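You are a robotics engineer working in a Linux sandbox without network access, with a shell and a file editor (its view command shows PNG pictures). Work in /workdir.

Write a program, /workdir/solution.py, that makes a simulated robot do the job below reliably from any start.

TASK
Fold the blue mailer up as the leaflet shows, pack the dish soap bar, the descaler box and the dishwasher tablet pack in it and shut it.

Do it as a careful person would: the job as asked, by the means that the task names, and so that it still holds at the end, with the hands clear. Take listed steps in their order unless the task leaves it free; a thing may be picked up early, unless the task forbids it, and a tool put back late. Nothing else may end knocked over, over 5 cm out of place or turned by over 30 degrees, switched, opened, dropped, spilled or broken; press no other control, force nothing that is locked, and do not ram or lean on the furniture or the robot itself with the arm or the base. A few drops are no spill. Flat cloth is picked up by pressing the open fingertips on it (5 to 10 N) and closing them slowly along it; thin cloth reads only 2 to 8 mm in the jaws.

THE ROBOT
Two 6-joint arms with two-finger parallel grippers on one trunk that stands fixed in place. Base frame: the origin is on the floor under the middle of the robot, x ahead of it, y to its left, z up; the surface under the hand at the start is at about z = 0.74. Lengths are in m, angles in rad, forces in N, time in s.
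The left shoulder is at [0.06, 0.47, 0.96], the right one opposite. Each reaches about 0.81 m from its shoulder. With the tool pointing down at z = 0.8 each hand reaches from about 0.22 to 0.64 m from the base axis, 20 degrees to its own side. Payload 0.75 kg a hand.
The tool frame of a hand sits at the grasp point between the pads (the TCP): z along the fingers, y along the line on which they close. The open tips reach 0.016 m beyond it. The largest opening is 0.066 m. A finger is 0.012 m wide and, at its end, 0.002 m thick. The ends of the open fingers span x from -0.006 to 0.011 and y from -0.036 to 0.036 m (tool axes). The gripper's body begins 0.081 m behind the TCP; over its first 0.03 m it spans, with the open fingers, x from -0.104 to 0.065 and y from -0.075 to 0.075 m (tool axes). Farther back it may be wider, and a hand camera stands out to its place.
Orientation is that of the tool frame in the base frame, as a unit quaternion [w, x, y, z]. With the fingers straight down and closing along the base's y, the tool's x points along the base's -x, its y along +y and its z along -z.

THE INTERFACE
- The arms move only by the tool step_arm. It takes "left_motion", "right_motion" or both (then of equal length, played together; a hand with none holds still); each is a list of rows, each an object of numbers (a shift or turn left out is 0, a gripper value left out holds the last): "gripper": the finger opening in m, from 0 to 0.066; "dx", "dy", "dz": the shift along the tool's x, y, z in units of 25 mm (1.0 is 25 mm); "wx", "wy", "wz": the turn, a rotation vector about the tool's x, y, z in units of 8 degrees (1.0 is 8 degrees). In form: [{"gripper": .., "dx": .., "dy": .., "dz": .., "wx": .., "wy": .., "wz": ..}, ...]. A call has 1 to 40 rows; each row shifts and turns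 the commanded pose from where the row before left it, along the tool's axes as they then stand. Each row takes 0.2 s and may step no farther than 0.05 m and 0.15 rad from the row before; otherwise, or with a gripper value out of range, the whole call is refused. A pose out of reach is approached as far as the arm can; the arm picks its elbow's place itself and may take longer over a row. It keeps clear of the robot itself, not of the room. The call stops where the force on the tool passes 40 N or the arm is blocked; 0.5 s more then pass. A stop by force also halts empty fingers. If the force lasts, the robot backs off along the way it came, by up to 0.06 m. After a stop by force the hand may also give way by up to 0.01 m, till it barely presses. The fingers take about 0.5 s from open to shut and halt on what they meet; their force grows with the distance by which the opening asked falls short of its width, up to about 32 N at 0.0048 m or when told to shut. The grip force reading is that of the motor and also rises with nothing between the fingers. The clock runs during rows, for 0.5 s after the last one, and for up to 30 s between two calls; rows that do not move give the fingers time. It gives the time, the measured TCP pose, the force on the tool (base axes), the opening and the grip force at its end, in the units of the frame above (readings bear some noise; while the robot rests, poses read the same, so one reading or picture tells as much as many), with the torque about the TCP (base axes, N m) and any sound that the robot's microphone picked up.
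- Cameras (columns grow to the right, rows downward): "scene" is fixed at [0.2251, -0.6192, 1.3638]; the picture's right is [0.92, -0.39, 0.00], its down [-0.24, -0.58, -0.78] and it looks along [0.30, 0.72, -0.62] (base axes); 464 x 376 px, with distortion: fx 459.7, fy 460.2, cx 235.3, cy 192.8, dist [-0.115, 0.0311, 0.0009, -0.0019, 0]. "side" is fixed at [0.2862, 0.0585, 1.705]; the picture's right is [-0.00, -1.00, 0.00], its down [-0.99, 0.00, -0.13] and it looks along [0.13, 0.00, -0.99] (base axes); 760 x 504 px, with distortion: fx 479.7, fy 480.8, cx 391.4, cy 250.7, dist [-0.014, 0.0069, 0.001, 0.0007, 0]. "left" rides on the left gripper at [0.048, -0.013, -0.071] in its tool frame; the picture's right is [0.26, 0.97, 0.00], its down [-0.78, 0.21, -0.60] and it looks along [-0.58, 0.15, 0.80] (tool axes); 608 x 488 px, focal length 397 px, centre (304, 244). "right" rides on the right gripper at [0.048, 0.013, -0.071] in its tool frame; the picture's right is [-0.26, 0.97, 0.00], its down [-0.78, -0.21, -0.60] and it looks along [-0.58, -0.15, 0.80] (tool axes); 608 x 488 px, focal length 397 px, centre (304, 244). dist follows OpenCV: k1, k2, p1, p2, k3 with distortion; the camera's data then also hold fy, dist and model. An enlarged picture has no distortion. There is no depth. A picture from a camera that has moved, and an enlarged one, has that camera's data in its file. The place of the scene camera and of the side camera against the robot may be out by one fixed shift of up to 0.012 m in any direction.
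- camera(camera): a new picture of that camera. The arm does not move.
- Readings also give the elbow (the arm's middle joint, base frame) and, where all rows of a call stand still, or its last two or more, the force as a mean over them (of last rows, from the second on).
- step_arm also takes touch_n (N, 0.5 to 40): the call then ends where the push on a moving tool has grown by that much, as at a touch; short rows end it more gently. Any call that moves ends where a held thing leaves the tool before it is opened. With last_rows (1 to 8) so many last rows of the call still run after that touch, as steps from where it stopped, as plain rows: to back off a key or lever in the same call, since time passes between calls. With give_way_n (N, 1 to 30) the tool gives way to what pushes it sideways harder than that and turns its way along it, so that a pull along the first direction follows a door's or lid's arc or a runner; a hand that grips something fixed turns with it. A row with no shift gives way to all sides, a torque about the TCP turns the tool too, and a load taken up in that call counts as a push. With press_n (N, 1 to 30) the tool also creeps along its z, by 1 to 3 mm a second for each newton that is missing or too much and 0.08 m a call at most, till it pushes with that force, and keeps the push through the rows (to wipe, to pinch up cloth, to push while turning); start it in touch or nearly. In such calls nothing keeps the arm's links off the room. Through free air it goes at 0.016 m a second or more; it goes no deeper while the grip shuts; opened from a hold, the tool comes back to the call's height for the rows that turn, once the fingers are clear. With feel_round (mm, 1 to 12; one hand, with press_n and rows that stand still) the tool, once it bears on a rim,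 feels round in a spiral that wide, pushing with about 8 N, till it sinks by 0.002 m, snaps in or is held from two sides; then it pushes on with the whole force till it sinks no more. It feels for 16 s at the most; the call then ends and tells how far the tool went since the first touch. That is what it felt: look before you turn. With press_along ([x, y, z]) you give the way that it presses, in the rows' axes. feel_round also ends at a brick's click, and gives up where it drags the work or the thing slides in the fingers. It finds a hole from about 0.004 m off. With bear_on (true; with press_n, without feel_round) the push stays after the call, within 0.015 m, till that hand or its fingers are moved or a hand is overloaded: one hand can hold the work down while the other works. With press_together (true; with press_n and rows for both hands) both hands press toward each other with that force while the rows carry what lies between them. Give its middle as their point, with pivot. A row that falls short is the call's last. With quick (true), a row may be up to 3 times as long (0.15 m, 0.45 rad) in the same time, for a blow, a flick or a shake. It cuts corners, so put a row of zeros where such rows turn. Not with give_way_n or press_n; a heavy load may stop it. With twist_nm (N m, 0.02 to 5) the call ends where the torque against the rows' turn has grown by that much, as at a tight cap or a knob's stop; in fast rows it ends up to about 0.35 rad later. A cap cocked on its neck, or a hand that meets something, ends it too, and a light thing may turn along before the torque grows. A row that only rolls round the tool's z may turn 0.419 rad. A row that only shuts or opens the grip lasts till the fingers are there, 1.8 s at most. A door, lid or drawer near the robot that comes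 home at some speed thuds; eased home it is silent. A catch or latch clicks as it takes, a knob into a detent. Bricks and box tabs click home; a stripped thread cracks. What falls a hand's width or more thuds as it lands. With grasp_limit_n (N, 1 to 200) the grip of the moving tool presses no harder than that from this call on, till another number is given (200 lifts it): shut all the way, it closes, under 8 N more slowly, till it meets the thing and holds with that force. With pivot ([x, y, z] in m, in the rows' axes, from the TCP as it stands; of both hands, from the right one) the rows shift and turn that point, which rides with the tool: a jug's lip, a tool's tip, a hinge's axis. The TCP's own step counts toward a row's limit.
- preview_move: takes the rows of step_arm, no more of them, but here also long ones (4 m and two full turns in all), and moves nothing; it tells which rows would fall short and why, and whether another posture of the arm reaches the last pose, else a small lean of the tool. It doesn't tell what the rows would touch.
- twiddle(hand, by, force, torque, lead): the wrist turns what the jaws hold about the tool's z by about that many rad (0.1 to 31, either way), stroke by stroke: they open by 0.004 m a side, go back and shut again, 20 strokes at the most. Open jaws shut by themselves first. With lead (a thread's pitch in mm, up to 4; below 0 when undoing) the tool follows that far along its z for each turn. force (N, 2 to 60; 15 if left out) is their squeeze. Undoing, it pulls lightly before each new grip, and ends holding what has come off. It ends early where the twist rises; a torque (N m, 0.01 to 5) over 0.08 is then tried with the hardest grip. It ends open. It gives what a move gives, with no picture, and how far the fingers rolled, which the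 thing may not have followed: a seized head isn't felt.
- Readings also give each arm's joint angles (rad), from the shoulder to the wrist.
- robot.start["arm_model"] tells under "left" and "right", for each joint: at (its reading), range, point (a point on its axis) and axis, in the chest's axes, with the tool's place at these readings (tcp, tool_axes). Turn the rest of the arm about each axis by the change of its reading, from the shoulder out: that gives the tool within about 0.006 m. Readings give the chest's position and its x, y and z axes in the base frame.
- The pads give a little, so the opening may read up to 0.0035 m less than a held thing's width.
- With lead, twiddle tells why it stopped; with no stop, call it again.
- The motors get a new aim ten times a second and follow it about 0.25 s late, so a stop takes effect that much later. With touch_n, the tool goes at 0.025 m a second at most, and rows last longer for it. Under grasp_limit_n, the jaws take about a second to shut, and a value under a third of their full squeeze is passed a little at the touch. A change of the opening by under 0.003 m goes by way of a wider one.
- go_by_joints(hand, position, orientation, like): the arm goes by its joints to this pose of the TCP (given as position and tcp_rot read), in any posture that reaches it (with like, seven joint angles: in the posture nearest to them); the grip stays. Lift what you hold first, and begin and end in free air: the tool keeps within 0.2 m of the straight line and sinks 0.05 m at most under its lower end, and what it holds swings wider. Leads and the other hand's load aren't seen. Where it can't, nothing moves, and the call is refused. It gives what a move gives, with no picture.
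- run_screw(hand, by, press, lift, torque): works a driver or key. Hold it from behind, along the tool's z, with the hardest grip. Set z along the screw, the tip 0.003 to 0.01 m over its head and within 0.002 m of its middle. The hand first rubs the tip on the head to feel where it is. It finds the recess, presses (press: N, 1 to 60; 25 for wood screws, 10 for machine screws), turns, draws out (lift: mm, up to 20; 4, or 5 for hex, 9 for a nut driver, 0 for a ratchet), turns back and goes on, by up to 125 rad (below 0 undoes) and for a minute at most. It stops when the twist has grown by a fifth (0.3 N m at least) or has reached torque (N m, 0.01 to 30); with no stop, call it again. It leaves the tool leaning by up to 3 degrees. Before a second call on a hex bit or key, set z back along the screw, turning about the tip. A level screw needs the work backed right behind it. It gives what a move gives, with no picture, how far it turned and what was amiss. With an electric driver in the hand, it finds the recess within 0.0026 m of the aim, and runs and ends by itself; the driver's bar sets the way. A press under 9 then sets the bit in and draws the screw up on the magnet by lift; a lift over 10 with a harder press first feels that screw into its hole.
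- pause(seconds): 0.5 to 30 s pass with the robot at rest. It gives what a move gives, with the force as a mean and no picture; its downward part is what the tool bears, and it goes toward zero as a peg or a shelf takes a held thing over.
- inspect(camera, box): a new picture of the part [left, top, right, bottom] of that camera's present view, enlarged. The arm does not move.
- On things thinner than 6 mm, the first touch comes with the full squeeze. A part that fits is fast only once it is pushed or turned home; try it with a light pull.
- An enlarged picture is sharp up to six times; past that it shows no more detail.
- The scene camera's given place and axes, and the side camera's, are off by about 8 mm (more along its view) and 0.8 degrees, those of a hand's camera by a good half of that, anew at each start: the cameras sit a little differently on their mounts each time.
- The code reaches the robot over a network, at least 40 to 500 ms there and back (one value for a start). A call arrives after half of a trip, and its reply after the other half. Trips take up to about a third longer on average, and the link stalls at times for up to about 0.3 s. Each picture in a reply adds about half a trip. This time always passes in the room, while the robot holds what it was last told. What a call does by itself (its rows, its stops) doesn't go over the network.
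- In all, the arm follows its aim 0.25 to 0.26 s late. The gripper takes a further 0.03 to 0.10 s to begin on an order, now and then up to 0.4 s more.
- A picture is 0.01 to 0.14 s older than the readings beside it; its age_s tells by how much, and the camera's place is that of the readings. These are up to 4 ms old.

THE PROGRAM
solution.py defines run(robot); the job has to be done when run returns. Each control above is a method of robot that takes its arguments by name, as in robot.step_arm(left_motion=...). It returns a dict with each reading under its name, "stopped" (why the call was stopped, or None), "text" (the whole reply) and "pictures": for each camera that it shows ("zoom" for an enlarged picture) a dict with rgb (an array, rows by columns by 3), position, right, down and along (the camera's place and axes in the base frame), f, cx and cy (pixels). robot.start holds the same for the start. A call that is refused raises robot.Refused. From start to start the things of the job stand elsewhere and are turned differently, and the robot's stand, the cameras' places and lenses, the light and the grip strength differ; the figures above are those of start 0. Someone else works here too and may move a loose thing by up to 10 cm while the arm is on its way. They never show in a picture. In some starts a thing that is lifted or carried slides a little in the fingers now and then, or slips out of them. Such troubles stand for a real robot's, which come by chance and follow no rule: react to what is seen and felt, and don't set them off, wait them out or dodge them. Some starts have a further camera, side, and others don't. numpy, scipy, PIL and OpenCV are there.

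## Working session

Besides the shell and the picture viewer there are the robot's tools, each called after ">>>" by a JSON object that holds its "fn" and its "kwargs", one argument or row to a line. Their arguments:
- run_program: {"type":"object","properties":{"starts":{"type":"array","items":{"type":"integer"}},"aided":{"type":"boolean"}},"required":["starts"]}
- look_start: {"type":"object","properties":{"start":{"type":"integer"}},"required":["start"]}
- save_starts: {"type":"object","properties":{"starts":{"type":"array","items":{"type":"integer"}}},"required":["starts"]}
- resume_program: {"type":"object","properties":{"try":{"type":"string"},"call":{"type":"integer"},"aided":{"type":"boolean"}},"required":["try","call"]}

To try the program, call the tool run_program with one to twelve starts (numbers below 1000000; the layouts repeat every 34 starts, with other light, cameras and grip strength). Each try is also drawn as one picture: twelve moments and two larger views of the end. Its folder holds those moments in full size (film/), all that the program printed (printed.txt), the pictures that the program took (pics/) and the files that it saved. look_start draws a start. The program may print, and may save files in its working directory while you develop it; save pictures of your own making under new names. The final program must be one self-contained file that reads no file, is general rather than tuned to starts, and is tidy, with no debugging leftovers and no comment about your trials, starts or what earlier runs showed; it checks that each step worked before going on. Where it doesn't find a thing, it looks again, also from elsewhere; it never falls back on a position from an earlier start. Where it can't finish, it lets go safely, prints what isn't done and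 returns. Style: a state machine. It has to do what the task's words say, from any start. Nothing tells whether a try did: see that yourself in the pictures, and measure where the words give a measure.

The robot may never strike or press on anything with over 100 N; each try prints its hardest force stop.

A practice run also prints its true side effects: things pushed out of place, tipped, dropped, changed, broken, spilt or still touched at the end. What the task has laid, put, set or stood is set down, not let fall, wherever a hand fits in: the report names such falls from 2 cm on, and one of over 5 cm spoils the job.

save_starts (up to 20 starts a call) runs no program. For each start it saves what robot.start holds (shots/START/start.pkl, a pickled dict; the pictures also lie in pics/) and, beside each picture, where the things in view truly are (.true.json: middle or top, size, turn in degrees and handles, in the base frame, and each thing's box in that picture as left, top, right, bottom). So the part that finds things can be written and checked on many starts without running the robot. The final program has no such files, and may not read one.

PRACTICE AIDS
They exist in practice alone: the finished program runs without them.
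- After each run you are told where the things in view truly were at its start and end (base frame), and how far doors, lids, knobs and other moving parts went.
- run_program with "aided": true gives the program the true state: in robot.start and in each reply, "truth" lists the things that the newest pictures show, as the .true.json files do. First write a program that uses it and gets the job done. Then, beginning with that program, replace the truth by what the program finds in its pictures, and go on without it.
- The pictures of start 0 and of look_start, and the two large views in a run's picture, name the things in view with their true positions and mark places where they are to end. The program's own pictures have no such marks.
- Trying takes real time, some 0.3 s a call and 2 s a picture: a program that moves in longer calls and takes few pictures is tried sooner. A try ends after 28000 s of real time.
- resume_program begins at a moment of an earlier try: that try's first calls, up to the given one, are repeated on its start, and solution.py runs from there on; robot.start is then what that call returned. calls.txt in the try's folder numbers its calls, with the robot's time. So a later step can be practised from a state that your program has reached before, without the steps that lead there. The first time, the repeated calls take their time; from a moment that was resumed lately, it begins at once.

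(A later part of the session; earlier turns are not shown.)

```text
truly, parts that move: blue mailer right outer wall turns from 90 (shut) to 0 (open) degrees: -0 at the start, -0.1 to 90.4 on the way, 89.6 at the end; blue mailer right wall top turns from 90 (shut) to 0 (open) degrees: -0 at the start, -0 to 98.6 on the way, 81.6 at the end; blue mailer right back ear turns from 90 (shut) to 0 (open) degrees: 0 at the start, -42.5 to 141.1 on the way, 89.4 at the end; blue mailer right front ear turns from 90 (shut) to 0 (open) degrees: -0 at the start, -47.7 to 137.9 on the way, 89.3 at the end; blue mailer right inner wall turns from 90 (shut) to 0 (open) degrees: -0 at the start, -0 to 110 on the way, 97.7 at the end; blue mailer back wall turns from 90 (shut) to 0 (open) degrees: -0 at the start, -0 to 153.3 on the way, 91.2 at the end; blue mailer front wall turns from 90 (shut) to 0 (open) degrees: 0 at the start, -0.1 to 154.7 on the way, 82.1 at the end; blue mailer right lid wing turns from 90 (shut) to 0 (open) degrees: 0 at the start, 0 to 172 on the way, 98.9 at the end
FAILED raise the right wall 427
pack the tablet pack: the dishwasher tablet pack has been moved
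FAILED pack the tablet pack 599
pack the soap bar: the dish soap bar has been moved
FAILED pack the soap bar 657
calls 810 time 1291.6 MB 323

start 152: the program ran to its end; ended at 1533 s after 923 calls; force stops 0; side effects: none; picture: runs/075_start152/film.png
truly, at the start (base frame, m): blue mailer middle [0.308, 0.038, 0.741], turned -86.0 degrees; dish soap bar middle [0.298, 0.343, 0.749], turned -11.0 degrees; blue mailer inside top [0.312, 0.038, 0.743], turned -86.0 degrees; descaler box middle [0.442, 0.328, 0.748], turned 25.0 degrees; dishwasher tablet pack middle [0.504, -0.159, 0.748], turned -23.0 degrees; vent tube middle [0.392, 0.475, 0.8], turned -90.0 degrees; blue mailer right outer wall middle [0.317, -0.077, 0.741], turned to -0.0 degrees (shut 90.0, open 0.0); blue mailer right front ear middle [0.24, -0.067, 0.741], turned to -0.0 degrees (shut 90.0, open 0.0); blue mailer front wall middle [0.232, 0.032, 0.741], turned to 0.0 degrees (shut 90.0, open 0.0); vent tube middle [0.462, 0.475, 0.8], turned -90.0 degrees; vent tube middle [0.322, 0.475, 0.8], turned -90.0 degrees; blue mailer right wall top middle [0.319, -0.111, 0.741], turned to -0.0 degrees (shut 90.0, open 0.0); blue mailer right back ear middle [0.391, -0.056, 0.741], turned to 0.0 degrees (shut 90.0, open 0.0); blue mailer back wall middle [0.385, 0.044, 0.741], turned to -0.0 degrees (shut 90.0, open 0.0); blue mailer right inner wall middle [0.322, -0.145, 0.741], turned to -0.0 degrees (shut 90.0, open 0.0); blue mailer left front ear middle [0.226, 0.132, 0.741], turned to -0.0 degrees (shut 90.0, open 0.0)
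truly, at the end (base frame, m): blue mailer middle [0.371, -0.021, 0.741], turned -90.0 degrees; dish soap bar middle [0.298, 0.343, 0.749], turned -11.0 degrees; blue mailer inside top [0.375, -0.021, 0.743], turned -90.0 degrees; descaler box middle [0.374, 0.01, 0.751], turned -1.0 degrees; dishwasher tablet pack middle [0.373, -0.045, 0.751], turned -2.0 degrees; blue mailer right wall top middle [0.37, -0.102, 0.805], turned to 82.1 degrees (shut 90.0, open 0.0); blue mailer right lid wing middle [0.423, -0.116, 0.847], turned to 0.0 degrees (shut 90.0, open 0.0); blue mailer right front ear middle [0.344, -0.101, 0.772], turned to 89.3 degrees (shut 90.0, open 0.0); blue mailer right outer wall middle [0.37, -0.105, 0.773], turned to 89.6 degrees (shut 90.0, open 0.0); blue mailer right inner wall middle [0.37, -0.098, 0.775], turned to 97.2 degrees (shut 90.0, open 0.0); blue mailer right back ear middle [0.399, -0.102, 0.773], turned to 89.3 degrees (shut 90.0, open 0.0); blue mailer tuck flap middle [0.428, -0.021, 0.92], turned to 0.2 degrees (shut 90.0, open 0.0); blue mailer front wall middle [0.324, -0.021, 0.773], turned to 88.1 degrees (shut 90.0, open 0.0); blue mailer lid middle [0.424, -0.021, 0.848], turned to 0.7 degrees (shut 90.0, open 0.0); blue mailer back wall middle [0.419, -0.021, 0.773], turned to 85.6 degrees (shut 90.0, open 0.0); vent tube middle [0.392, 0.475, 0.8], turned -90.0 degrees
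truly, parts that move: blue mailer right outer wall turns from 90 (shut) to 0 (open) degrees: -0 at the start, -0.1 to 90.4 on the way, 89.6 at the end; blue mailer right front ear turns from 90 (shut) to 0 (open) degrees: -0 at the start, -47.7 to 140.7 on the way, 89.3 at the end; blue mailer front wall turns from 90 (shut) to 0 (open) degrees: 0 at the start, 0 to 154.6 on the way, 88.1 at the end; blue mailer right wall top turns from 90 (shut) to 0 (open) degrees: -0 at the start, -0 to 98.7 on the way, 82.1 at the end; blue mailer right back ear turns from 90 (shut) to 0 (open) degrees: 0 at the start, -42.2 to 139.3 on the way, 89.3 at the end; blue mailer back wall turns from 90 (shut) to 0 (open) degrees: -0 at the start, -0 to 153.1 on the way, 85.6 at the end; blue mailer right inner wall turns from 90 (shut) to 0 (open) degrees: -0 at the start, -0 to 112.3 on the way, 97.2 at the end; blue mailer left front ear turns from 90 (shut) to 0 (open) degrees: -0 at the start, -47.7 to 139.5 on the way, 89.3 at the end
lay the blank straight: the dishwasher tablet pack has been moved
FAILED lay the blank straight 47
lay the blank straight: the dishwasher tablet pack has been moved
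FAILED lay the blank straight 66
pack the tablet pack: the dishwasher tablet pack has been moved
FAILED pack the tablet pack 623
pack the tablet pack: no hand got over the dishwasher tablet pack
FAILED pack the tablet pack 749
pack the soap bar: the dish soap bar has been moved
FAILED pack the soap bar 857
pack the soap bar: the dish soap bar has been moved
FAILED pack the soap bar 883
pack the soap bar: the dish soap bar has been moved
FAILED pack the soap bar 910
Not done: pack the soap bar, fold the left wing, fold the right wing, fold the tuck flap, shut the lid
calls 923 time 1531.0 MB 323

start 154: the program ran to its end; ended at 1461 s after 894 calls; force stops 0; side effects: none; picture: runs/075_start154/film.png
truly, at the start (base frame, m): blue mailer middle [0.32, -0.056, 0.741], turned -70.0 degrees; dish soap bar middle [0.514, 0.158, 0.749], turned -79.0 degrees; blue mailer inside top [0.324, -0.054, 0.743], turned -70.0 degrees; descaler box middle [0.418, 0.23, 0.748], turned 90.0 degrees; dishwasher tablet pack middle [0.329, -0.335, 0.748], turned 174.0 degrees; blue mailer right inner wall middle [0.383, -0.228, 0.741], turned to -0.0 degrees (shut 90.0, open 0.0); blue mailer right wall top middle [0.371, -0.196, 0.741], turned to -0.0 degrees (shut 90.0, open 0.0); blue mailer right outer wall middle [0.359, -0.164, 0.741], turned to -0.0 degrees (shut 90.0, open 0.0); blue mailer left back ear middle [0.356, 0.064, 0.741], turned to 0.0 degrees (shut 90.0, open 0.0); blue mailer left wall top middle [0.268, 0.085, 0.741], turned to -0.0 degrees (shut 90.0, open 0.0); blue mailer left inner wall middle [0.257, 0.117, 0.741], turned to -0.0 degrees (shut 90.0, open 0.0); blue mailer right back ear middle [0.425, -0.123, 0.741],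 turned to 0.0 degrees (shut 90.0, open 0.0); blue mailer left outer wall middle [0.28, 0.052, 0.741], turned to -0.0 degrees (shut 90.0, open 0.0); blue mailer left lid wing middle [0.43, 0.085, 0.741], turned to 0.0 degrees (shut 90.0, open 0.0); blue mailer right front ear middle [0.283, -0.175, 0.741], turned to -0.0 degrees (shut 90.0, open 0.0); blue mailer right lid wing middle [0.495, -0.093, 0.741], turned to 0.0 degrees (shut 90.0, open 0.0)
truly, at the end (base frame, m): blue mailer middle [0.369, -0.042, 0.741], turned -91.0 degrees; dish soap bar middle [0.369, -0.041, 0.769], turned -1.0 degrees; blue mailer inside top [0.373, -0.042, 0.743], turned -91.0 degrees; descaler box middle [0.368, -0.016, 0.751], turned -1.0 degrees; dishwasher tablet pack middle [0.368, -0.066, 0.751], turned -1.0 degrees; vent tube middle [0.372, 0.375, 0.8], turned -90.0 degrees; vent tube middle [0.442, 0.375, 0.8], turned -90.0 degrees; vent tube middle [0.512, 0.375, 0.8], turned -90.0 degrees; blue mailer right wall top middle [0.367, -0.122, 0.805], turned to 81.7 degrees (shut 90.0, open 0.0); bottle teat middle [0.352, 0.465, 0.758], turned -90.0 degrees; bottle teat middle [0.437, 0.465, 0.758], turned -90.0 degrees; blue mailer right outer wall middle [0.367, -0.125, 0.773], turned to 89.6 degrees (shut 90.0, open 0.0); blue mailer right inner wall middle [0.367, -0.118, 0.775], turned to 97.5 degrees (shut 90.0, open 0.0); blue mailer right front ear middle [0.339, -0.121, 0.773], turned to 89.3 degrees (shut 90.0, open 0.0); blue mailer right back ear middle [0.392, -0.122, 0.771], turned to 89.4 degrees (shut 90.0, open 0.0); blue mailer right lid wing middle [0.369, -0.11, 0.78], turned to 99.1 degrees (shut 90.0, open 0.0)
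truly, parts that move: blue mailer right inner wall turns from 90 (shut) to 0 (open) degrees: -0 at the start, -0 to 110.7 on the way, 97.5 at the end; blue mailer right wall top turns from 90 (shut) to 0 (open) degrees: -0 at the start, -0 to 99 on the way, 81.7 at the end; blue mailer right outer wall turns from 90 (shut) to 0 (open) degrees: -0 at the start, -0.1 to 90.3 on the way, 89.6 at the end; blue mailer left back ear turns from 90 (shut) to 0 (open) degrees: 0 at the start, -42.4 to 148.5 on the way, 89.4 at the end; blue mailer left wall top turns from 90 (shut) to 0 (open) degrees: -0 at the start, -0 to 98.8 on the way, 87.1 at the end; blue mailer left inner wall turns from 90 (shut) to 0 (open) degrees: -0 at the start, -0.1 to 111.5 on the way, 92.2 at the end; blue mailer right back ear turns from 90 (shut) to 0 (open) degrees: 0 at the start, -42.4 to 143.2 on the way, 89.4 at the end; blue mailer left outer wall turns from 90 (shut) to 0 (open) degrees: -0 at the start, -0.2 to 90.4 on the way, 89.6 at the end
lay the blank straight: the dish soap bar has been moved
FAILED lay the blank straight 64
lay the blank straight: the dish soap bar has been moved
FAILED lay the blank straight 83
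pack the descaler box: the descaler box has been moved
FAILED pack the descaler box 648
pack the tablet pack: the dishwasher tablet pack has been moved
FAILED pack the tablet pack 706
calls 894 time 1461.0 MB 324

start 155: the program ran to its end; ended at 1049 s after 587 calls; force stops 0; side effects: none; picture: runs/075_start155/film.png
truly, at the start (base frame, m): blue mailer middle [0.318, 0.087, 0.741], turned -90.0 degrees; dish soap bar middle [0.541, 0.252, 0.749], turned -144.0 degrees; blue mailer inside top [0.322, 0.087, 0.743], turned -90.0 degrees; descaler box middle [0.588, 0.372, 0.748], turned 105.0 degrees; dishwasher tablet pack middle [0.523, -0.177, 0.748], turned -153.0 degrees; blue mailer right outer wall middle [0.318, -0.028, 0.741], turned to -0.0 degrees (shut 90.0, open 0.0); blue mailer right front ear middle [0.242, -0.013, 0.741], turned to -0.0 degrees (shut 90.0, open 0.0); blue mailer right wall top middle [0.318, -0.063, 0.741], turned to -0.0 degrees (shut 90.0, open 0.0); blue mailer right inner wall middle [0.318, -0.097, 0.741], turned to -0.0 degrees (shut 90.0, open 0.0); vent tube middle [0.422, 0.475, 0.8], turned -90.0 degrees; blue mailer right back ear middle [0.393, -0.013, 0.741], turned to 0.0 degrees (shut 90.0, open 0.0); blue mailer front wall middle [0.241, 0.087, 0.741], turned to -0.0 degrees (shut 90.0, open 0.0); blue mailer left inner wall middle [0.318, 0.271, 0.741], turned to -0.0 degrees (shut 90.0, open 0.0); vent tube middle [0.492, 0.475, 0.8], turned -90.0 degrees; blue mailer left wall top middle [0.318, 0.237, 0.741], turned to -0.0 degrees (shut 90.0, open 0.0); blue mailer back wall middle [0.395, 0.087, 0.741], turned to -0.0 degrees (shut 90.0, open 0.0)
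truly, at the end (base frame, m): blue mailer middle [0.375, -0.011, 0.741], turned -88.0 degrees; dish soap bar middle [0.557, 0.274, 0.749], turned 150.0 degrees; blue mailer inside top [0.379, -0.011, 0.743], turned -88.0 degrees; descaler box middle [0.588, 0.372, 0.748], turned 105.0 degrees; dishwasher tablet pack middle [0.582, -0.252, 0.748], turned 0.0 degrees; blue mailer right wall top middle [0.379, -0.091, 0.805], turned to 81.5 degrees (shut 90.0, open 0.0); blue mailer right lid wing middle [0.428, -0.104, 0.848], turned to -0.7 degrees (shut 90.0, open 0.0); blue mailer right front ear middle [0.352, -0.092, 0.772], turned to 89.3 degrees (shut 90.0, open 0.0); blue mailer right outer wall middle [0.379, -0.095, 0.773], turned to 89.6 degrees (shut 90.0, open 0.0); blue mailer right inner wall middle [0.378, -0.088, 0.775], turned to 97.8 degrees (shut 90.0, open 0.0); blue mailer tuck flap middle [0.425, -0.009, 0.92], turned to 0.1 degrees (shut 90.0, open 0.0); blue mailer right back ear middle [0.405, -0.09, 0.772], turned to 89.4 degrees (shut 90.0, open 0.0); blue mailer front wall middle [0.329, -0.013, 0.773], turned to 87.8 degrees (shut 90.0, open 0.0); blue mailer lid middle [0.424, -0.009, 0.848], turned to 0.7 degrees (shut 90.0, open 0.0); blue mailer back wall middle [0.422, -0.009, 0.773], turned to 88.2 degrees (shut 90.0, open 0.0); vent tube middle [0.422, 0.475, 0.8], turned -90.0 degrees
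truly, parts that move: blue mailer right outer wall turns from 90 (shut) to 0 (open) degrees: -0 at the start, -0.1 to 90.3 on the way, 89.6 at the end; blue mailer right front ear turns from 90 (shut) to 0 (open) degrees: -0 at the start, -43 to 141.9 on the way, 89.3 at the end; blue mailer right wall top turns from 90 (shut) to 0 (open) degrees: -0 at the start, -0.8 to 99.4 on the way, 81.5 at the end; blue mailer right inner wall turns from 90 (shut) to 0 (open) degrees: -0 at the start, -0 to 111.5 on the way, 97.8 at the end; blue mailer right back ear turns from 90 (shut) to 0 (open) degrees: 0 at the start, -52.9 to 143.4 on the way, 89.4 at the end; blue mailer front wall turns from 90 (shut) to 0 (open) degrees: -0 at the start, -0 to 153.3 on the way, 87.8 at the end; blue mailer left inner wall turns from 90 (shut) to 0 (open) degrees: -0 at the start, -0 to 112.3 on the way, 98.8 at the end; blue mailer left wall top turns from 90 (shut) to 0 (open) degrees: -0 at the start, -0 to 99.4 on the way, 80.4 at the end
lay the blank straight: the dishwasher tablet pack has been moved
FAILED lay the blank straight 48
pack the descaler box: the descaler box has been moved
FAILED pack the descaler box 518
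pack the descaler box: the descaler box has been moved
FAILED pack the descaler box 545
pack the descaler box: the descaler box has been moved
FAILED pack the descaler box 574
Not done: pack the descaler box, pack the tablet pack, pack the soap bar, fold the left wing, fold the right wing, fold the tuck flap, shut the lid
calls 587 time 1046.8 MB 323

start 160: the program ran to its end; ended at 1254 s after 787 calls; force stops 0; side effects: none; picture: runs/075_start160/film.png
truly, at the start (base frame, m): blue mailer middle [0.392, 0.061, 0.741], turned -110.0 degrees; dish soap bar middle [0.386, 0.287, 0.749], turned -108.0 degrees; blue mailer inside top [0.396, 0.06, 0.743], turned -110.0 degrees; descaler box middle [0.592, 0.206, 0.748], turned -100.0 degrees; dishwasher tablet pack middle [0.61, -0.163, 0.748], turned -76.0 degrees; blue mailer right inner wall middle [0.33, -0.112, 0.741], turned to -0.0 degrees (shut 90.0, open 0.0); blue mailer right wall top middle [0.342, -0.08, 0.741], turned to -0.0 degrees (shut 90.0, open 0.0); blue mailer right front ear middle [0.288, -0.008, 0.741], turned to -0.0 degrees (shut 90.0, open 0.0); vent tube middle [0.422, 0.425, 0.8], turned -90.0 degrees; blue mailer right outer wall middle [0.354, -0.048, 0.741], turned to -0.0 degrees (shut 90.0, open 0.0); blue mailer left front ear middle [0.354, 0.18, 0.741], turned to -0.0 degrees (shut 90.0, open 0.0); blue mailer right back ear middle [0.43, -0.058, 0.741], turned to 0.0 degrees (shut 90.0, open 0.0); vent tube middle [0.492, 0.425, 0.8], turned -90.0 degrees; blue mailer left wall top middle [0.442, 0.202, 0.741], turned to -0.0 degrees (shut 90.0, open 0.0); blue mailer left inner wall middle [0.453, 0.234, 0.741], turned to -0.0 degrees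 (shut 90.0, open 0.0); blue mailer left outer wall middle [0.43, 0.169, 0.741], turned to -0.0 degrees (shut 90.0, open 0.0)
truly, at the end (base frame, m): blue mailer middle [0.365, -0.004, 0.741], turned -89.0 degrees; dish soap bar middle [0.368, -0.003, 0.769], turned -178.0 degrees; blue mailer inside top [0.369, -0.004, 0.743], turned -89.0 degrees; descaler box middle [0.367, 0.028, 0.751], turned 4.0 degrees; dishwasher tablet pack middle [0.368, -0.028, 0.751], turned -179.0 degrees; vent tube middle [0.422, 0.425, 0.8], turned -90.0 degrees; vent tube middle [0.492, 0.425, 0.8], turned -90.0 degrees; vent tube middle [0.562, 0.425, 0.8], turned -90.0 degrees; blue mailer right wall top middle [0.367, -0.084, 0.805], turned to 81.6 degrees (shut 90.0, open 0.0); bottle teat middle [0.402, 0.515, 0.758], turned -90.0 degrees; blue mailer left wall top middle [0.364, 0.076, 0.805], turned to 81.6 degrees (shut 90.0, open 0.0); blue mailer right outer wall middle [0.367, -0.087, 0.773], turned to 89.6 degrees (shut 90.0, open 0.0); blue mailer right front ear middle [0.336, -0.085, 0.774], turned to 89.3 degrees (shut 90.0, open 0.0); blue mailer right inner wall middle [0.367, -0.08, 0.775], turned to 97.7 degrees (shut 90.0, open 0.0); bottle teat middle [0.487, 0.515, 0.758], turned -90.0 degrees; blue mailer right back ear middle [0.392, -0.083, 0.771], turned to 89.4 degrees (shut 90.0, open 0.0)
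truly, parts that move: blue mailer right inner wall turns from 90 (shut) to 0 (open) degrees: -0 at the start, -0 to 111.5 on the way, 97.7 at the end; blue mailer right wall top turns from 90 (shut) to 0 (open) degrees: -0 at the start, -0 to 99.3 on the way, 81.6 at the end; blue mailer right front ear turns from 90 (shut) to 0 (open) degrees: -0 at the start, -48.7 to 142.3 on the way, 89.3 at the end; blue mailer right outer wall turns from 90 (shut) to 0 (open) degrees: -0 at the start, -0.1 to 90.4 on the way, 89.6 at the end; blue mailer left front ear turns from 90 (shut) to 0 (open) degrees: -0 at the start, -48.7 to 139.3 on the way, 89.3 at the end; blue mailer right back ear turns from 90 (shut) to 0 (open) degrees: 0 at the start, -47.9 to 140.5 on the way, 89.4 at the end; blue mailer left wall top turns from 90 (shut) to 0 (open) degrees: -0 at the start, -0 to 99.2 on the way, 81.6 at the end; blue mailer left inner wall turns from 90 (shut) to 0 (open) degrees: -0 at the start, -0 to 112.5 on the way, 97.7 at the end
lay the blank straight: the dish soap bar has been moved
FAILED lay the blank straight 48
pack the descaler box: the descaler box has been moved
FAILED pack the descaler box 561
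calls 787 time 1253.9 MB 323

start 161: the program ran to its end; ended at 1063 s after 709 calls; force stops 0; side effects: none; picture: runs/075_start161/film.png
truly, at the start (base frame, m): blue mailer middle [0.411, 0.124, 0.741], turned -86.0 degrees; dish soap bar middle [0.555, 0.294, 0.749], turned -164.0 degrees; blue mailer inside top [0.415, 0.124, 0.743], turned -86.0 degrees; descaler box middle [0.541, 0.393, 0.748], turned 26.0 degrees; dishwasher tablet pack middle [0.551, -0.158, 0.748], turned -160.0 degrees; vent tube middle [0.472, 0.475, 0.8], turned -90.0 degrees; vent tube middle [0.542, 0.475, 0.8], turned -90.0 degrees; vent tube middle [0.612, 0.475, 0.8], turned -90.0 degrees; blue mailer left inner wall middle [0.397, 0.307, 0.741], turned to -0.0 degrees (shut 90.0, open 0.0); blue mailer left wall top middle [0.399, 0.273, 0.741], turned to -0.0 degrees (shut 90.0, open 0.0); blue mailer right inner wall middle [0.425, -0.059, 0.741], turned to -0.0 degrees (shut 90.0, open 0.0); blue mailer left outer wall middle [0.402, 0.239, 0.741], turned to -0.0 degrees (shut 90.0, open 0.0); blue mailer left back ear middle [0.478, 0.229, 0.741], turned to 0.0 degrees (shut 90.0, open 0.0); blue mailer right front ear middle [0.344, 0.019, 0.741], turned to -0.0 degrees (shut 90.0, open 0.0); blue mailer right wall top middle [0.423, -0.026, 0.741], turned to -0.0 degrees (shut 90.0, open 0.0); blue mailer right outer wall middle [0.42, 0.009, 0.741], turned to -0.0 degrees (shut 90.0, open 0.0)
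truly, at the end (base frame, m): blue mailer middle [0.384, -0.013, 0.741], turned -88.0 degrees; dish soap bar middle [0.555, 0.294, 0.749], turned -164.0 degrees; blue mailer inside top [0.388, -0.013, 0.743], turned -88.0 degrees; descaler box middle [0.541, 0.393, 0.748], turned 26.0 degrees; dishwasher tablet pack middle [0.582, -0.181, 0.748], turned -120.0 degrees; blue mailer right wall top middle [0.387, -0.093, 0.805], turned to 81.7 degrees (shut 90.0, open 0.0); blue mailer right lid wing middle [0.443, -0.106, 0.847], turned to 0.0 degrees (shut 90.0, open 0.0); blue mailer right front ear middle [0.359, -0.094, 0.773], turned to 89.3 degrees (shut 90.0, open 0.0); blue mailer right outer wall middle [0.387, -0.097, 0.773], turned to 89.5 degrees (shut 90.0, open 0.0); blue mailer right inner wall middle [0.386, -0.09, 0.775], turned to 97.6 degrees (shut 90.0, open 0.0); blue mailer right back ear middle [0.415, -0.092, 0.773], turned to 89.3 degrees (shut 90.0, open 0.0); blue mailer tuck flap middle [0.447, -0.011, 0.919], turned to -0.0 degrees (shut 90.0, open 0.0); blue mailer front wall middle [0.337, -0.014, 0.773], turned to 86.2 degrees (shut 90.0, open 0.0); blue mailer lid middle [0.44, -0.012, 0.848], turned to 0.6 degrees (shut 90.0, open 0.0); blue mailer back wall middle [0.433, -0.012, 0.773], turned to 84.3 degrees (shut 90.0, open 0.0); blue mailer left wall top middle [0.382, 0.067, 0.805], turned to 80.1 degrees (shut 90.0, open 0.0)
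truly, parts that move: blue mailer left inner wall turns from 90 (shut) to 0 (open) degrees: -0 at the start, -0 to 111 on the way, 99.1 at the end; blue mailer left wall top turns from 90 (shut) to 0 (open) degrees: -0 at the start, -0 to 95.9 on the way, 80.1 at the end; blue mailer right inner wall turns from 90 (shut) to 0 (open) degrees: -0 at the start, -0 to 111 on the way, 97.6 at the end; blue mailer left outer wall turns from 90 (shut) to 0 (open) degrees: -0 at the start, -0.2 to 90.3 on the way, 89.6 at the end; blue mailer left back ear turns from 90 (shut) to 0 (open) degrees: 0 at the start, -44.1 to 146.5 on the way, 89.3 at the end; blue mailer right front ear turns from 90 (shut) to 0 (open) degrees: -0 at the start, -46.9 to 138.9 on the way, 89.3 at the end; blue mailer right wall top turns from 90 (shut) to 0 (open) degrees: -0 at the start, -0.5 to 95.9 on the way, 81.7 at the end; blue mailer right outer wall turns from 90 (shut) to 0 (open) degrees: -0 at the start, -0.1 to 90.4 on the way, 89.5 at the end
lay the blank straight: the dishwasher tablet pack has been moved
FAILED lay the blank straight 48
lay the blank straight: the dishwasher tablet pack has been moved
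FAILED lay the blank straight 67
pack the descaler box: the descaler box has been moved
FAILED pack the descaler box 643
pack the descaler box: the descaler box has been moved
FAILED pack the descaler box 669
pack the descaler box: the descaler box has been moved
FAILED pack the descaler box 696
Not done: pack the descaler box, pack the tablet pack, pack the soap bar, fold the left wing, fold the right wing, fold the tuck flap, shut the lid
calls 709 time 1062.3 MB 325

start 162: the program ran to its end; ended at 1323 s after 827 calls; force stops 0; side effects: none; picture: runs/075_start162/film.png
truly, at the start (base frame, m): blue mailer middle [0.299, -0.033, 0.741], turned -103.0 degrees; dish soap bar middle [0.544, 0.171, 0.749], turned 92.0 degrees; blue mailer inside top [0.303, -0.034, 0.743], turned -103.0 degrees; descaler box middle [0.509, 0.27, 0.748], turned -156.0 degrees; dishwasher tablet pack middle [0.328, -0.313, 0.748], turned -129.0 degrees; blue mailer right back ear middle [0.35, -0.147, 0.741], turned to 0.0 degrees (shut 90.0, open 0.0); blue mailer back wall middle [0.374, -0.051, 0.741], turned to -0.0 degrees (shut 90.0, open 0.0); blue mailer right outer wall middle [0.273, -0.145, 0.741], turned to -0.0 degrees (shut 90.0, open 0.0); blue mailer right wall top middle [0.266, -0.179, 0.741], turned to -0.0 degrees (shut 90.0, open 0.0); blue mailer right lid wing middle [0.426, -0.16, 0.741], turned to 0.0 degrees (shut 90.0, open 0.0); blue mailer lid middle [0.448, -0.068, 0.741], turned to -0.0 degrees (shut 90.0, open 0.0); blue mailer right front ear middle [0.203, -0.114, 0.741], turned to -0.0 degrees (shut 90.0, open 0.0); vent tube middle [0.372, 0.375, 0.8], turned -90.0 degrees; blue mailer right inner wall middle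 [0.258, -0.212, 0.741], turned to -0.0 degrees (shut 90.0, open 0.0); blue mailer front wall middle [0.225, -0.016, 0.741], turned to 0.0 degrees (shut 90.0, open 0.0); vent tube middle [0.442, 0.375, 0.8], turned -90.0 degrees
truly, at the end (base frame, m): blue mailer middle [0.367, -0.044, 0.741], turned -87.0 degrees; dish soap bar middle [0.368, -0.042, 0.769], turned -177.0 degrees; blue mailer inside top [0.371, -0.044, 0.743], turned -87.0 degrees; descaler box middle [0.368, -0.009, 0.751], turned -177.0 degrees; dishwasher tablet pack middle [0.371, -0.067, 0.751], turned -177.0 degrees; vent tube middle [0.372, 0.375, 0.8], turned -90.0 degrees; vent tube middle [0.442, 0.375, 0.8], turned -90.0 degrees; vent tube middle [0.512, 0.375, 0.8], turned -90.0 degrees; blue mailer right wall top middle [0.371, -0.124, 0.805], turned to 81.4 degrees (shut 90.0, open 0.0); bottle teat middle [0.352, 0.465, 0.758], turned -90.0 degrees; bottle teat middle [0.437, 0.465, 0.758], turned -90.0 degrees; blue mailer right outer wall middle [0.371, -0.127, 0.773], turned to 89.6 degrees (shut 90.0, open 0.0); blue mailer right front ear middle [0.342, -0.125, 0.773], turned to 89.3 degrees (shut 90.0, open 0.0); blue mailer right inner wall middle [0.371, -0.12, 0.775], turned to 97.8 degrees (shut 90.0, open 0.0); blue mailer right lid wing middle [0.373, -0.112, 0.78], turned to 99.1 degrees (shut 90.0, open 0.0); bottle teat middle [0.522, 0.465, 0.758], turned -90.0 degrees
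truly, parts that move: blue mailer right back ear turns from 90 (shut) to 0 (open) degrees: 0 at the start, -42.7 to 141.4 on the way, 89.4 at the end; blue mailer back wall turns from 90 (shut) to 0 (open) degrees: -0 at the start, -0 to 153.3 on the way, 91.2 at the end; blue mailer right outer wall turns from 90 (shut) to 0 (open) degrees: -0 at the start, -0.1 to 90.4 on the way, 89.6 at the end; blue mailer right wall top turns from 90 (shut) to 0 (open) degrees: -0 at the start, -0 to 98.5 on the way, 81.4 at the end; blue mailer right lid wing turns from 90 (shut) to 0 (open) degrees: 0 at the start, 0 to 172 on the way, 99.1 at the end; blue mailer lid turns from 90 (shut) to 0 (open) degrees: -0 at the start, -0.3 to 91.9 on the way, 91.7 at the end; blue mailer right front ear turns from 90 (shut) to 0 (open) degrees: -0 at the start, -46.1 to 138.7 on the way, 89.3 at the end; blue mailer right inner wall turns from 90 (shut) to 0 (open) degrees: -0 at the start, -0 to 110.8 on the way, 97.8 at the end
lay the blank straight: the dish soap bar has been moved
FAILED lay the blank straight 48
pack the tablet pack: the dishwasher tablet pack has been moved
FAILED pack the tablet pack 576
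pack the tablet pack: the dishwasher tablet pack has been moved
FAILED pack the tablet pack 607
FAILED shut the lid 794
calls 827 time 1322.9 MB 324

start 164: the program ran to its end; ended at 1584 s after 830 calls; force stops 0; side effects: none; picture: runs/075_start164/film.png
truly, at the start (base frame, m): blue mailer middle [0.416, -0.161, 0.741], turned -92.0 degrees; dish soap bar middle [0.324, 0.159, 0.749], turned -131.0 degrees; blue mailer inside top [0.42, -0.161, 0.743], turned -92.0 degrees; descaler box middle [0.515, 0.147, 0.748], turned 40.0 degrees; dishwasher tablet pack middle [0.559, -0.353, 0.748], turned 127.0 degrees; blue mailer right front ear middle [0.337, -0.258, 0.741], turned to -0.0 degrees (shut 90.0, open 0.0); blue mailer right wall top middle [0.41, -0.311, 0.741], turned to -0.0 degrees (shut 90.0, open 0.0); blue mailer right outer wall middle [0.411, -0.276, 0.741], turned to -0.0 degrees (shut 90.0, open 0.0); blue mailer right inner wall middle [0.409, -0.345, 0.741], turned to -0.0 degrees (shut 90.0, open 0.0); blue mailer right back ear middle [0.487, -0.263, 0.741], turned to 0.0 degrees (shut 90.0, open 0.0); blue mailer front wall middle [0.339, -0.158, 0.741], turned to 0.0 degrees (shut 90.0, open 0.0); blue mailer back wall middle [0.493, -0.164, 0.741], turned to -0.0 degrees (shut 90.0, open 0.0); blue mailer right lid wing middle [0.564, -0.262, 0.741], turned to 0.0 degrees (shut 90.0, open 0.0); blue mailer left front ear middle [0.344, -0.059, 0.741], turned to -0.0 degrees (shut 90.0, open 0.0); blue mailer left inner wall middle [0.423, 0.023, 0.741], turned to -0.0 degrees (shut 90.0, open 0.0); blue mailer lid middle [0.568, -0.167, 0.741], turned to -0.0 degrees (shut 90.0, open 0.0)
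truly, at the end (base frame, m): blue mailer middle [0.327, -0.075, 0.741], turned -89.0 degrees; dish soap bar middle [0.3, 0.376, 0.749], turned 0.0 degrees; blue mailer inside top [0.331, -0.075, 0.743], turned -89.0 degrees; descaler box middle [0.327, -0.043, 0.751], turned 1.0 degrees; dishwasher tablet pack middle [0.329, -0.096, 0.751], turned -180.0 degrees; blue mailer right wall top middle [0.328, -0.155, 0.805], turned to 82.8 degrees (shut 90.0, open 0.0); blue mailer right lid wing middle [0.382, -0.169, 0.847], turned to 0.1 degrees (shut 90.0, open 0.0); blue mailer right front ear middle [0.301, -0.155, 0.772], turned to 89.3 degrees (shut 90.0, open 0.0); blue mailer right outer wall middle [0.328, -0.158, 0.773], turned to 89.6 degrees (shut 90.0, open 0.0); blue mailer right inner wall middle [0.328, -0.151, 0.775], turned to 96.5 degrees (shut 90.0, open 0.0); blue mailer right back ear middle [0.356, -0.155, 0.773], turned to 89.3 degrees (shut 90.0, open 0.0); blue mailer front wall middle [0.28, -0.075, 0.773], turned to 88.4 degrees (shut 90.0, open 0.0); blue mailer tuck flap middle [0.387, -0.074, 0.919], turned to 0.0 degrees (shut 90.0, open 0.0); blue mailer lid middle [0.381, -0.074, 0.848], turned to 0.4 degrees (shut 90.0, open 0.0); vent tube middle [0.422, 0.275, 0.8], turned -90.0 degrees; blue mailer back wall middle [0.375, -0.074, 0.773], turned to 85.1 degrees (shut 90.0, open 0.0)
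truly, parts that move: blue mailer right front ear turns from 90 (shut) to 0 (open) degrees: -0 at the start, -48.9 to 137.6 on the way, 89.3 at the end; blue mailer right wall top turns from 90 (shut) to 0 (open) degrees: -0 at the start, -0 to 97.6 on the way, 82.8 at the end; blue mailer right outer wall turns from 90 (shut) to 0 (open) degrees: -0 at the start, -0.1 to 90.3 on the way, 89.6 at the end; blue mailer right inner wall turns from 90 (shut) to 0 (open) degrees: -0 at the start, -0 to 110.6 on the way, 96.5 at the end; blue mailer right back ear turns from 90 (shut) to 0 (open) degrees: 0 at the start, -44.8 to 141.3 on the way, 89.3 at the end; blue mailer front wall turns from 90 (shut) to 0 (open) degrees: 0 at the start, 0 to 154.8 on the way, 88.4 at the end; blue mailer back wall turns from 90 (shut) to 0 (open) degrees: -0 at the start, -0 to 153.8 on the way, 85.1 at the end; blue mailer right lid wing turns from 90 (shut) to 0 (open) degrees: 0 at the start, 0 to 0.2 on the way, 0.1 at the end
pack the descaler box: the descaler box has been moved
FAILED pack the descaler box 642
pack the tablet pack: the dishwasher tablet pack has been moved
FAILED pack the tablet pack 699
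pack the soap bar: the dish soap bar has been moved
FAILED pack the soap bar 759
pack the soap bar: the dish soap bar has been moved
FAILED pack the soap bar 788
pack the soap bar: the dish soap bar has been moved
FAILED pack the soap bar 817
Not done: pack the soap bar, fold the left wing, fold the right wing, fold the tuck flap, shut the lid
calls 830 time 1580.9 MB 324
```

```bash
cd /workdir; ls dev/final; wc -l dev/final/*.py; cat dev/final/80_worker.py
```

```text
10_geometry.py
20_arm.py
30_mailer.py
40_view.py
50_calibration.py
52_tracking.py
55_items.py
60_room.py
70_body.py
75_poses.py
80_worker.py
90_job.py
   124 dev/final/10_geometry.py
   196 dev/final/20_arm.py
   131 dev/final/30_mailer.py
   156 dev/final/40_view.py
    81 dev/final/50_calibration.py
   134 dev/final/52_tracking.py
    90 dev/final/55_items.py
    55 dev/final/60_room.py
   120 dev/final/70_body.py
   233 dev/final/75_poses.py
   205 dev/final/80_worker.py
   725 dev/final/90_job.py
  2250 total
# ---------------------------------------------------------------- working on the mailer

class Worker:
    """Moves the hands round the mailer without touching anything, holds it, and keeps track of it."""

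    CLEARANCE = 18
    PINCHED = ("front wall", "tuck flap")
    FIXED = 0.3
    SURVEY = [((0, 0.3, -1), (1, 0.7, 0), (440, 10), 380), ((0, 0.25, -1), (1, 0, 0), (560, 100), 380),
              ((0, 0, -1), (1, 0, 0), (510, 280), 380), ((0, 0.35, -1), (0, -1, 0), (350, 290), 330),
              ((-0.4, 0, -1), (1, 0, 0), (340, 280), 330), ((0, 0.6, -1), (0.3, 1, 0), (350, 40), 380)]
    LOOKS = [[((-0.3, 1, -0.55), (1, 0, 0), (25, 40, 50), 260), ((-0.3, 1, -1), (1, 0, 0), (25, 40, 50), 280)],
             [((0, 0.45, -1), (1, 0.3, 0), (0, 60, 20), 270), ((0, 0.7, -1), (1, 0, 0), (0, 60, 20), 300)]]

    def __init__(self, robot):
        self.body = Body(robot)
        self.arms = self.body.arms
        self.room, self.mailer, self.items = Room(), None, things_to_pack()
        self.holds = {LEFT: None, RIGHT: None}
        self.measured, self.doubts = dict.fromkeys(NAMES, 0.0), dict.fromkeys(NAMES, self.FIXED)

    def surroundings(self, side, without=None):
        points = [self.arms[-side].shape(self.arms[-side].joints)]
        points += [item.points() for item in self.items if item.frame is not None and item is not without]
        return cKDTree(np.vstack(points + ([self.mailer.points()] if self.mailer else [])))

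    def clearance(self, side, q, grip, surroundings):
        points = self.arms[side].shape(q, grip)
        nearest = surroundings.query(points, distance_upper_bound=60)[0].min()
        return min(self.room.clearance(points), points[:, 2].min() + 3, nearest)

    def is_free(self, side, T, grip, margin, without=None):
        q = self.arms[side].posture(T)
        return q is not None and q[4] > 0.25 and self.clearance(side, q, grip, self.surroundings(side, without)) > margin

    def rest_pose(self, side):
        return pose(axes_from(np.array([0, -0.2 * side, -1]), -X), [370, side * 330, 270])

    def route(self, side, target, grip):
        """The shortest joint path to target that keeps clear of everything."""
        arm, around = self.arms[side], self.surroundings(side)

        def near(T):
            poses = shift(z=60) @ T, T @ shift(z=-70), shift(y=80 * side, z=30) @ T, shift(z=130) @ T
            return [[]] + [[q] for q in map(arm.posture, poses) if q is not None]

        ends = [arm.goal, arm.posture(target)]
        if ends[1] is None:
            raise Trouble(f"the {arm.name} arm cannot reach {np.round(target[:3, 3])}")
        slack = [(arm.pose_at(q)[:3, 3], min(self.clearance(side, q, g, around) for g in grips))
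                 for q, grips in zip(ends, ([arm.grip, grip], [grip]))]
        legs = {}

        def margin(a, b):
            key = a.tobytes(), b.tobytes()
            if key not in legs:
                margins = []
                for q in np.linspace(a, b, int(np.abs((b - a) * [5, 5, 4, 2, 2, 1]).max() / 0.2) + 3)[1:]:
                    place = arm.pose_at(q)[:3, 3]
                    wanted = min([self.CLEARANCE] + [room - 3 + 0.2 * np.linalg.norm(place - at) for at, room in slack])
                    margins.append(self.clearance(side, q, grip, around) - wanted)
                legs[key] = min(margins)
            return legs[key]

        routes = [[ends[0], *away, *middle, *toward, ends[1]] for away, middle, toward
                  in itertools.product(near(arm.aim), ([], [arm.posture(self.rest_pose(side))]), near(target))]
        routes.sort(key=lambda path: np.abs(np.diff(path, axis=0) * [3, 3, 3, 1, 1, 1]).max(1).sum() + 0.1 * len(path))
        for tolerance in (0, 5, 10):
            for path in routes:
                if all(margin(a, b) >= -tolerance for a, b in zip(path, path[1:])):
                    return path[1:]
        raise Trouble(f"the {arm.name} hand has no free way to {np.round(target[:3, 3])}")

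    def travel(self, side, target, grip):
        arm = self.arms[side]
        self.body.play({side: self.route(side, target, grip)}, {side: grip})
        self.body.true_up(side, may_anchor=not self.holds[-side])

    def reach(self, side, T, grip):
        self.travel(side, self.mailer.frame @ T, grip)

    def approach(self, side, T, grip):
        """Reach toward the mailer; if the other hand does not hold it, see that it is still there."""
        frame, other = self.mailer.frame, self.arms[-side]
        gap = cKDTree(other.shape(other.joints)).query(apply(frame @ T, hand_points(side, grip)))[0].min()
        if gap < 40 and not self.holds[-side]:
            self.park(-side)
        self.reach(side, T, grip)
        if not self.holds[-side]:
            self.measure()
            if not is_near(frame, self.mailer.frame, 10, 5):
                raise Trouble("the mailer has been moved")
            if self.mailer.angles["base"] > 65:
                raise Trouble("the mailer lies on its back")

    def go(self, side, poses, grip=None, load=None, **how):
        """Move a hand in straight lines through poses in the mailer's frame."""
        frame = self.mailer.frame
        self.body.move({side: [frame @ T for T in poses]}, grips={} if grip is None else {side: grip},
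                       loads={} if load is None else {side: frame[:3, :3] @ load}, **how)

    def aim(self, side):
        return inverse(self.mailer.frame) @ self.arms[side].aim

    def press(self, side, name, T, force, grip=OPEN):
        """Hold the mailer down with the fingertips."""
        self.release(side)
        self.approach(side, shift(z=35 + 70 * sin(self.mailer.angles["base"])) @ T, grip)
        self.expect({"base": 0}, self.FIXED)
        self.go(side, [shift(z=7) @ T])
        self.body.settle(side)
        self.holds[side] = name
        self.go(side, [T], pace=3)
        self.go(side, [T], load=-force * Z)

    def pinch(self, side, name, T, approach, force):
        """Take hold of a panel and bear down on it."""
        self.release(side)
        self.approach(side, approach @ T, 50)
        self.go(side, [T])
        self.body.settle(side)
        self.holds[side] = name
        self.go(side, [T, T], grip=0)
        if not self.is_holding(side, name):
            raise Trouble(f"the {SIDES[side]} hand did not get hold of the {name}")
        self.go(side, [T], load=-force * Z)

    def is_holding(self, side, name):
        return self.holds[side] == name and (name not in self.PINCHED or 1 < self.arms[side].opening < 5)

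    def withdraw(self, side, grip):
        """Let go and draw back. While its back wall is low, a free mailer tips over onto it."""
        arm = self.arms[side]
        self.body.move({side: [arm.aim] * 2}, grips={side: grip}, loads={side: np.zeros(3)})
        self.holds[side] = None
        homeward = unit(arm.points[1] - arm.aim[:3, 3])
        ways = [shift(*35 * (Z - arm.aim[:3, 2] + share * homeward)) @ arm.aim for share in (0, 0.5, 1, 1.5)]
        self.body.move({side: [next((T for T in ways if arm.posture(T) is not None), ways[-1])]})
        if self.mailer and not self.holds[-side] and 10 < self.mailer.angles["back"] < 60:
            self.expect({"base": self.mailer.angles["back"]})

    def release(self, side):
        if self.holds[side]:
            self.withdraw(side, 50 if self.holds[side] in self.PINCHED else self.arms[side].grip)

    def park(self, side):
        """Let go, and take a hand out of the way."""
        self.release(side)
        if not is_near(self.arms[side].aim, self.rest_pose(side), 20, 10):
            self.travel(side, self.rest_pose(side), OPEN)

    def rest(self):
        self.park(RIGHT)
        self.park(LEFT)

    def survey_views(self, distance=1.0):
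        """Pictures of the whole table from high up, by both hands and by the fixed cameras."""
        views = []
        for direction, housing, (x, y), reach in self.SURVEY:
            for side, arm in self.arms.items():
                T = viewpoint(arm, direction, housing, np.array([x, side * y, 0]), reach * distance)
                if self.is_free(side, T, OPEN, self.CLEARANCE):
                    self.travel(side, T, OPEN)
                    views.append(self.body.hand_view(side))
        self.rest()
        return views + [self.body.fixed_view(name) for name in self.body.fixed]

    def look(self, side, choices):
        """A picture from the first of some viewpoints that the hand can take, in a list; else an empty list."""
        for direction, housing, (x, out, z), distance in choices:
            target = apply(self.mailer.frame, [x, side * out, z])
            T = viewpoint(self.arms[side], direction, housing, target, distance)
            if self.is_free(side, T, OPEN, self.CLEARANCE):
                self.travel(side, T, OPEN)
                return [self.body.hand_view(side)]
        return []

    def fixed_views(self, radius=190):
        return [self.body.fixed_view(name, apply(self.mailer.frame, [20, 0, 50]), radius) for name in self.body.fixed]

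    def expect(self, angles, doubt=30):
        """Note the angles that the next moves should leave, and how far from them the creases may be."""
        self.mailer = self.mailer.changed(**angles)
        self.doubts |= dict.fromkeys(angles, doubt)

    def measure(self, *lookers):
        """Look at the mailer, with these free hands too, and bring its pose and its angles up to date."""
        views = [view for side in lookers for choices in self.LOOKS for view in self.look(side, choices)]
        views += [self.body.hand_view(side) for side, arm in self.arms.items()
                  if side not in lookers and arm.grip > 30 and not len(arm.held)]
        self.mailer = self.track(views + self.fixed_views())
        self.measured, self.doubts = self.mailer.angles, {name: min(doubt, 4) for name, doubt in self.doubts.items()}
        return self.measured

    def track(self, views):
        tracker = Tracker(views, self.mailer.frame[:3, 3])
        mailer = tracker.fit(self.mailer, self.measured, self.doubts)
        if tracker.misfit(mailer, self.arms.values()) > 0.08:
            tracker = Tracker(views + self.fixed_views(330), self.mailer.frame[:3, 3])
            mailer = max(mailer, tracker.fit(tracker.search(self.mailer), self.measured, self.doubts), key=tracker.cover)
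        if tracker.misfit(mailer, self.arms.values()) > 0.3:
            raise Trouble("the mailer does not look as it should")
        return mailer
```

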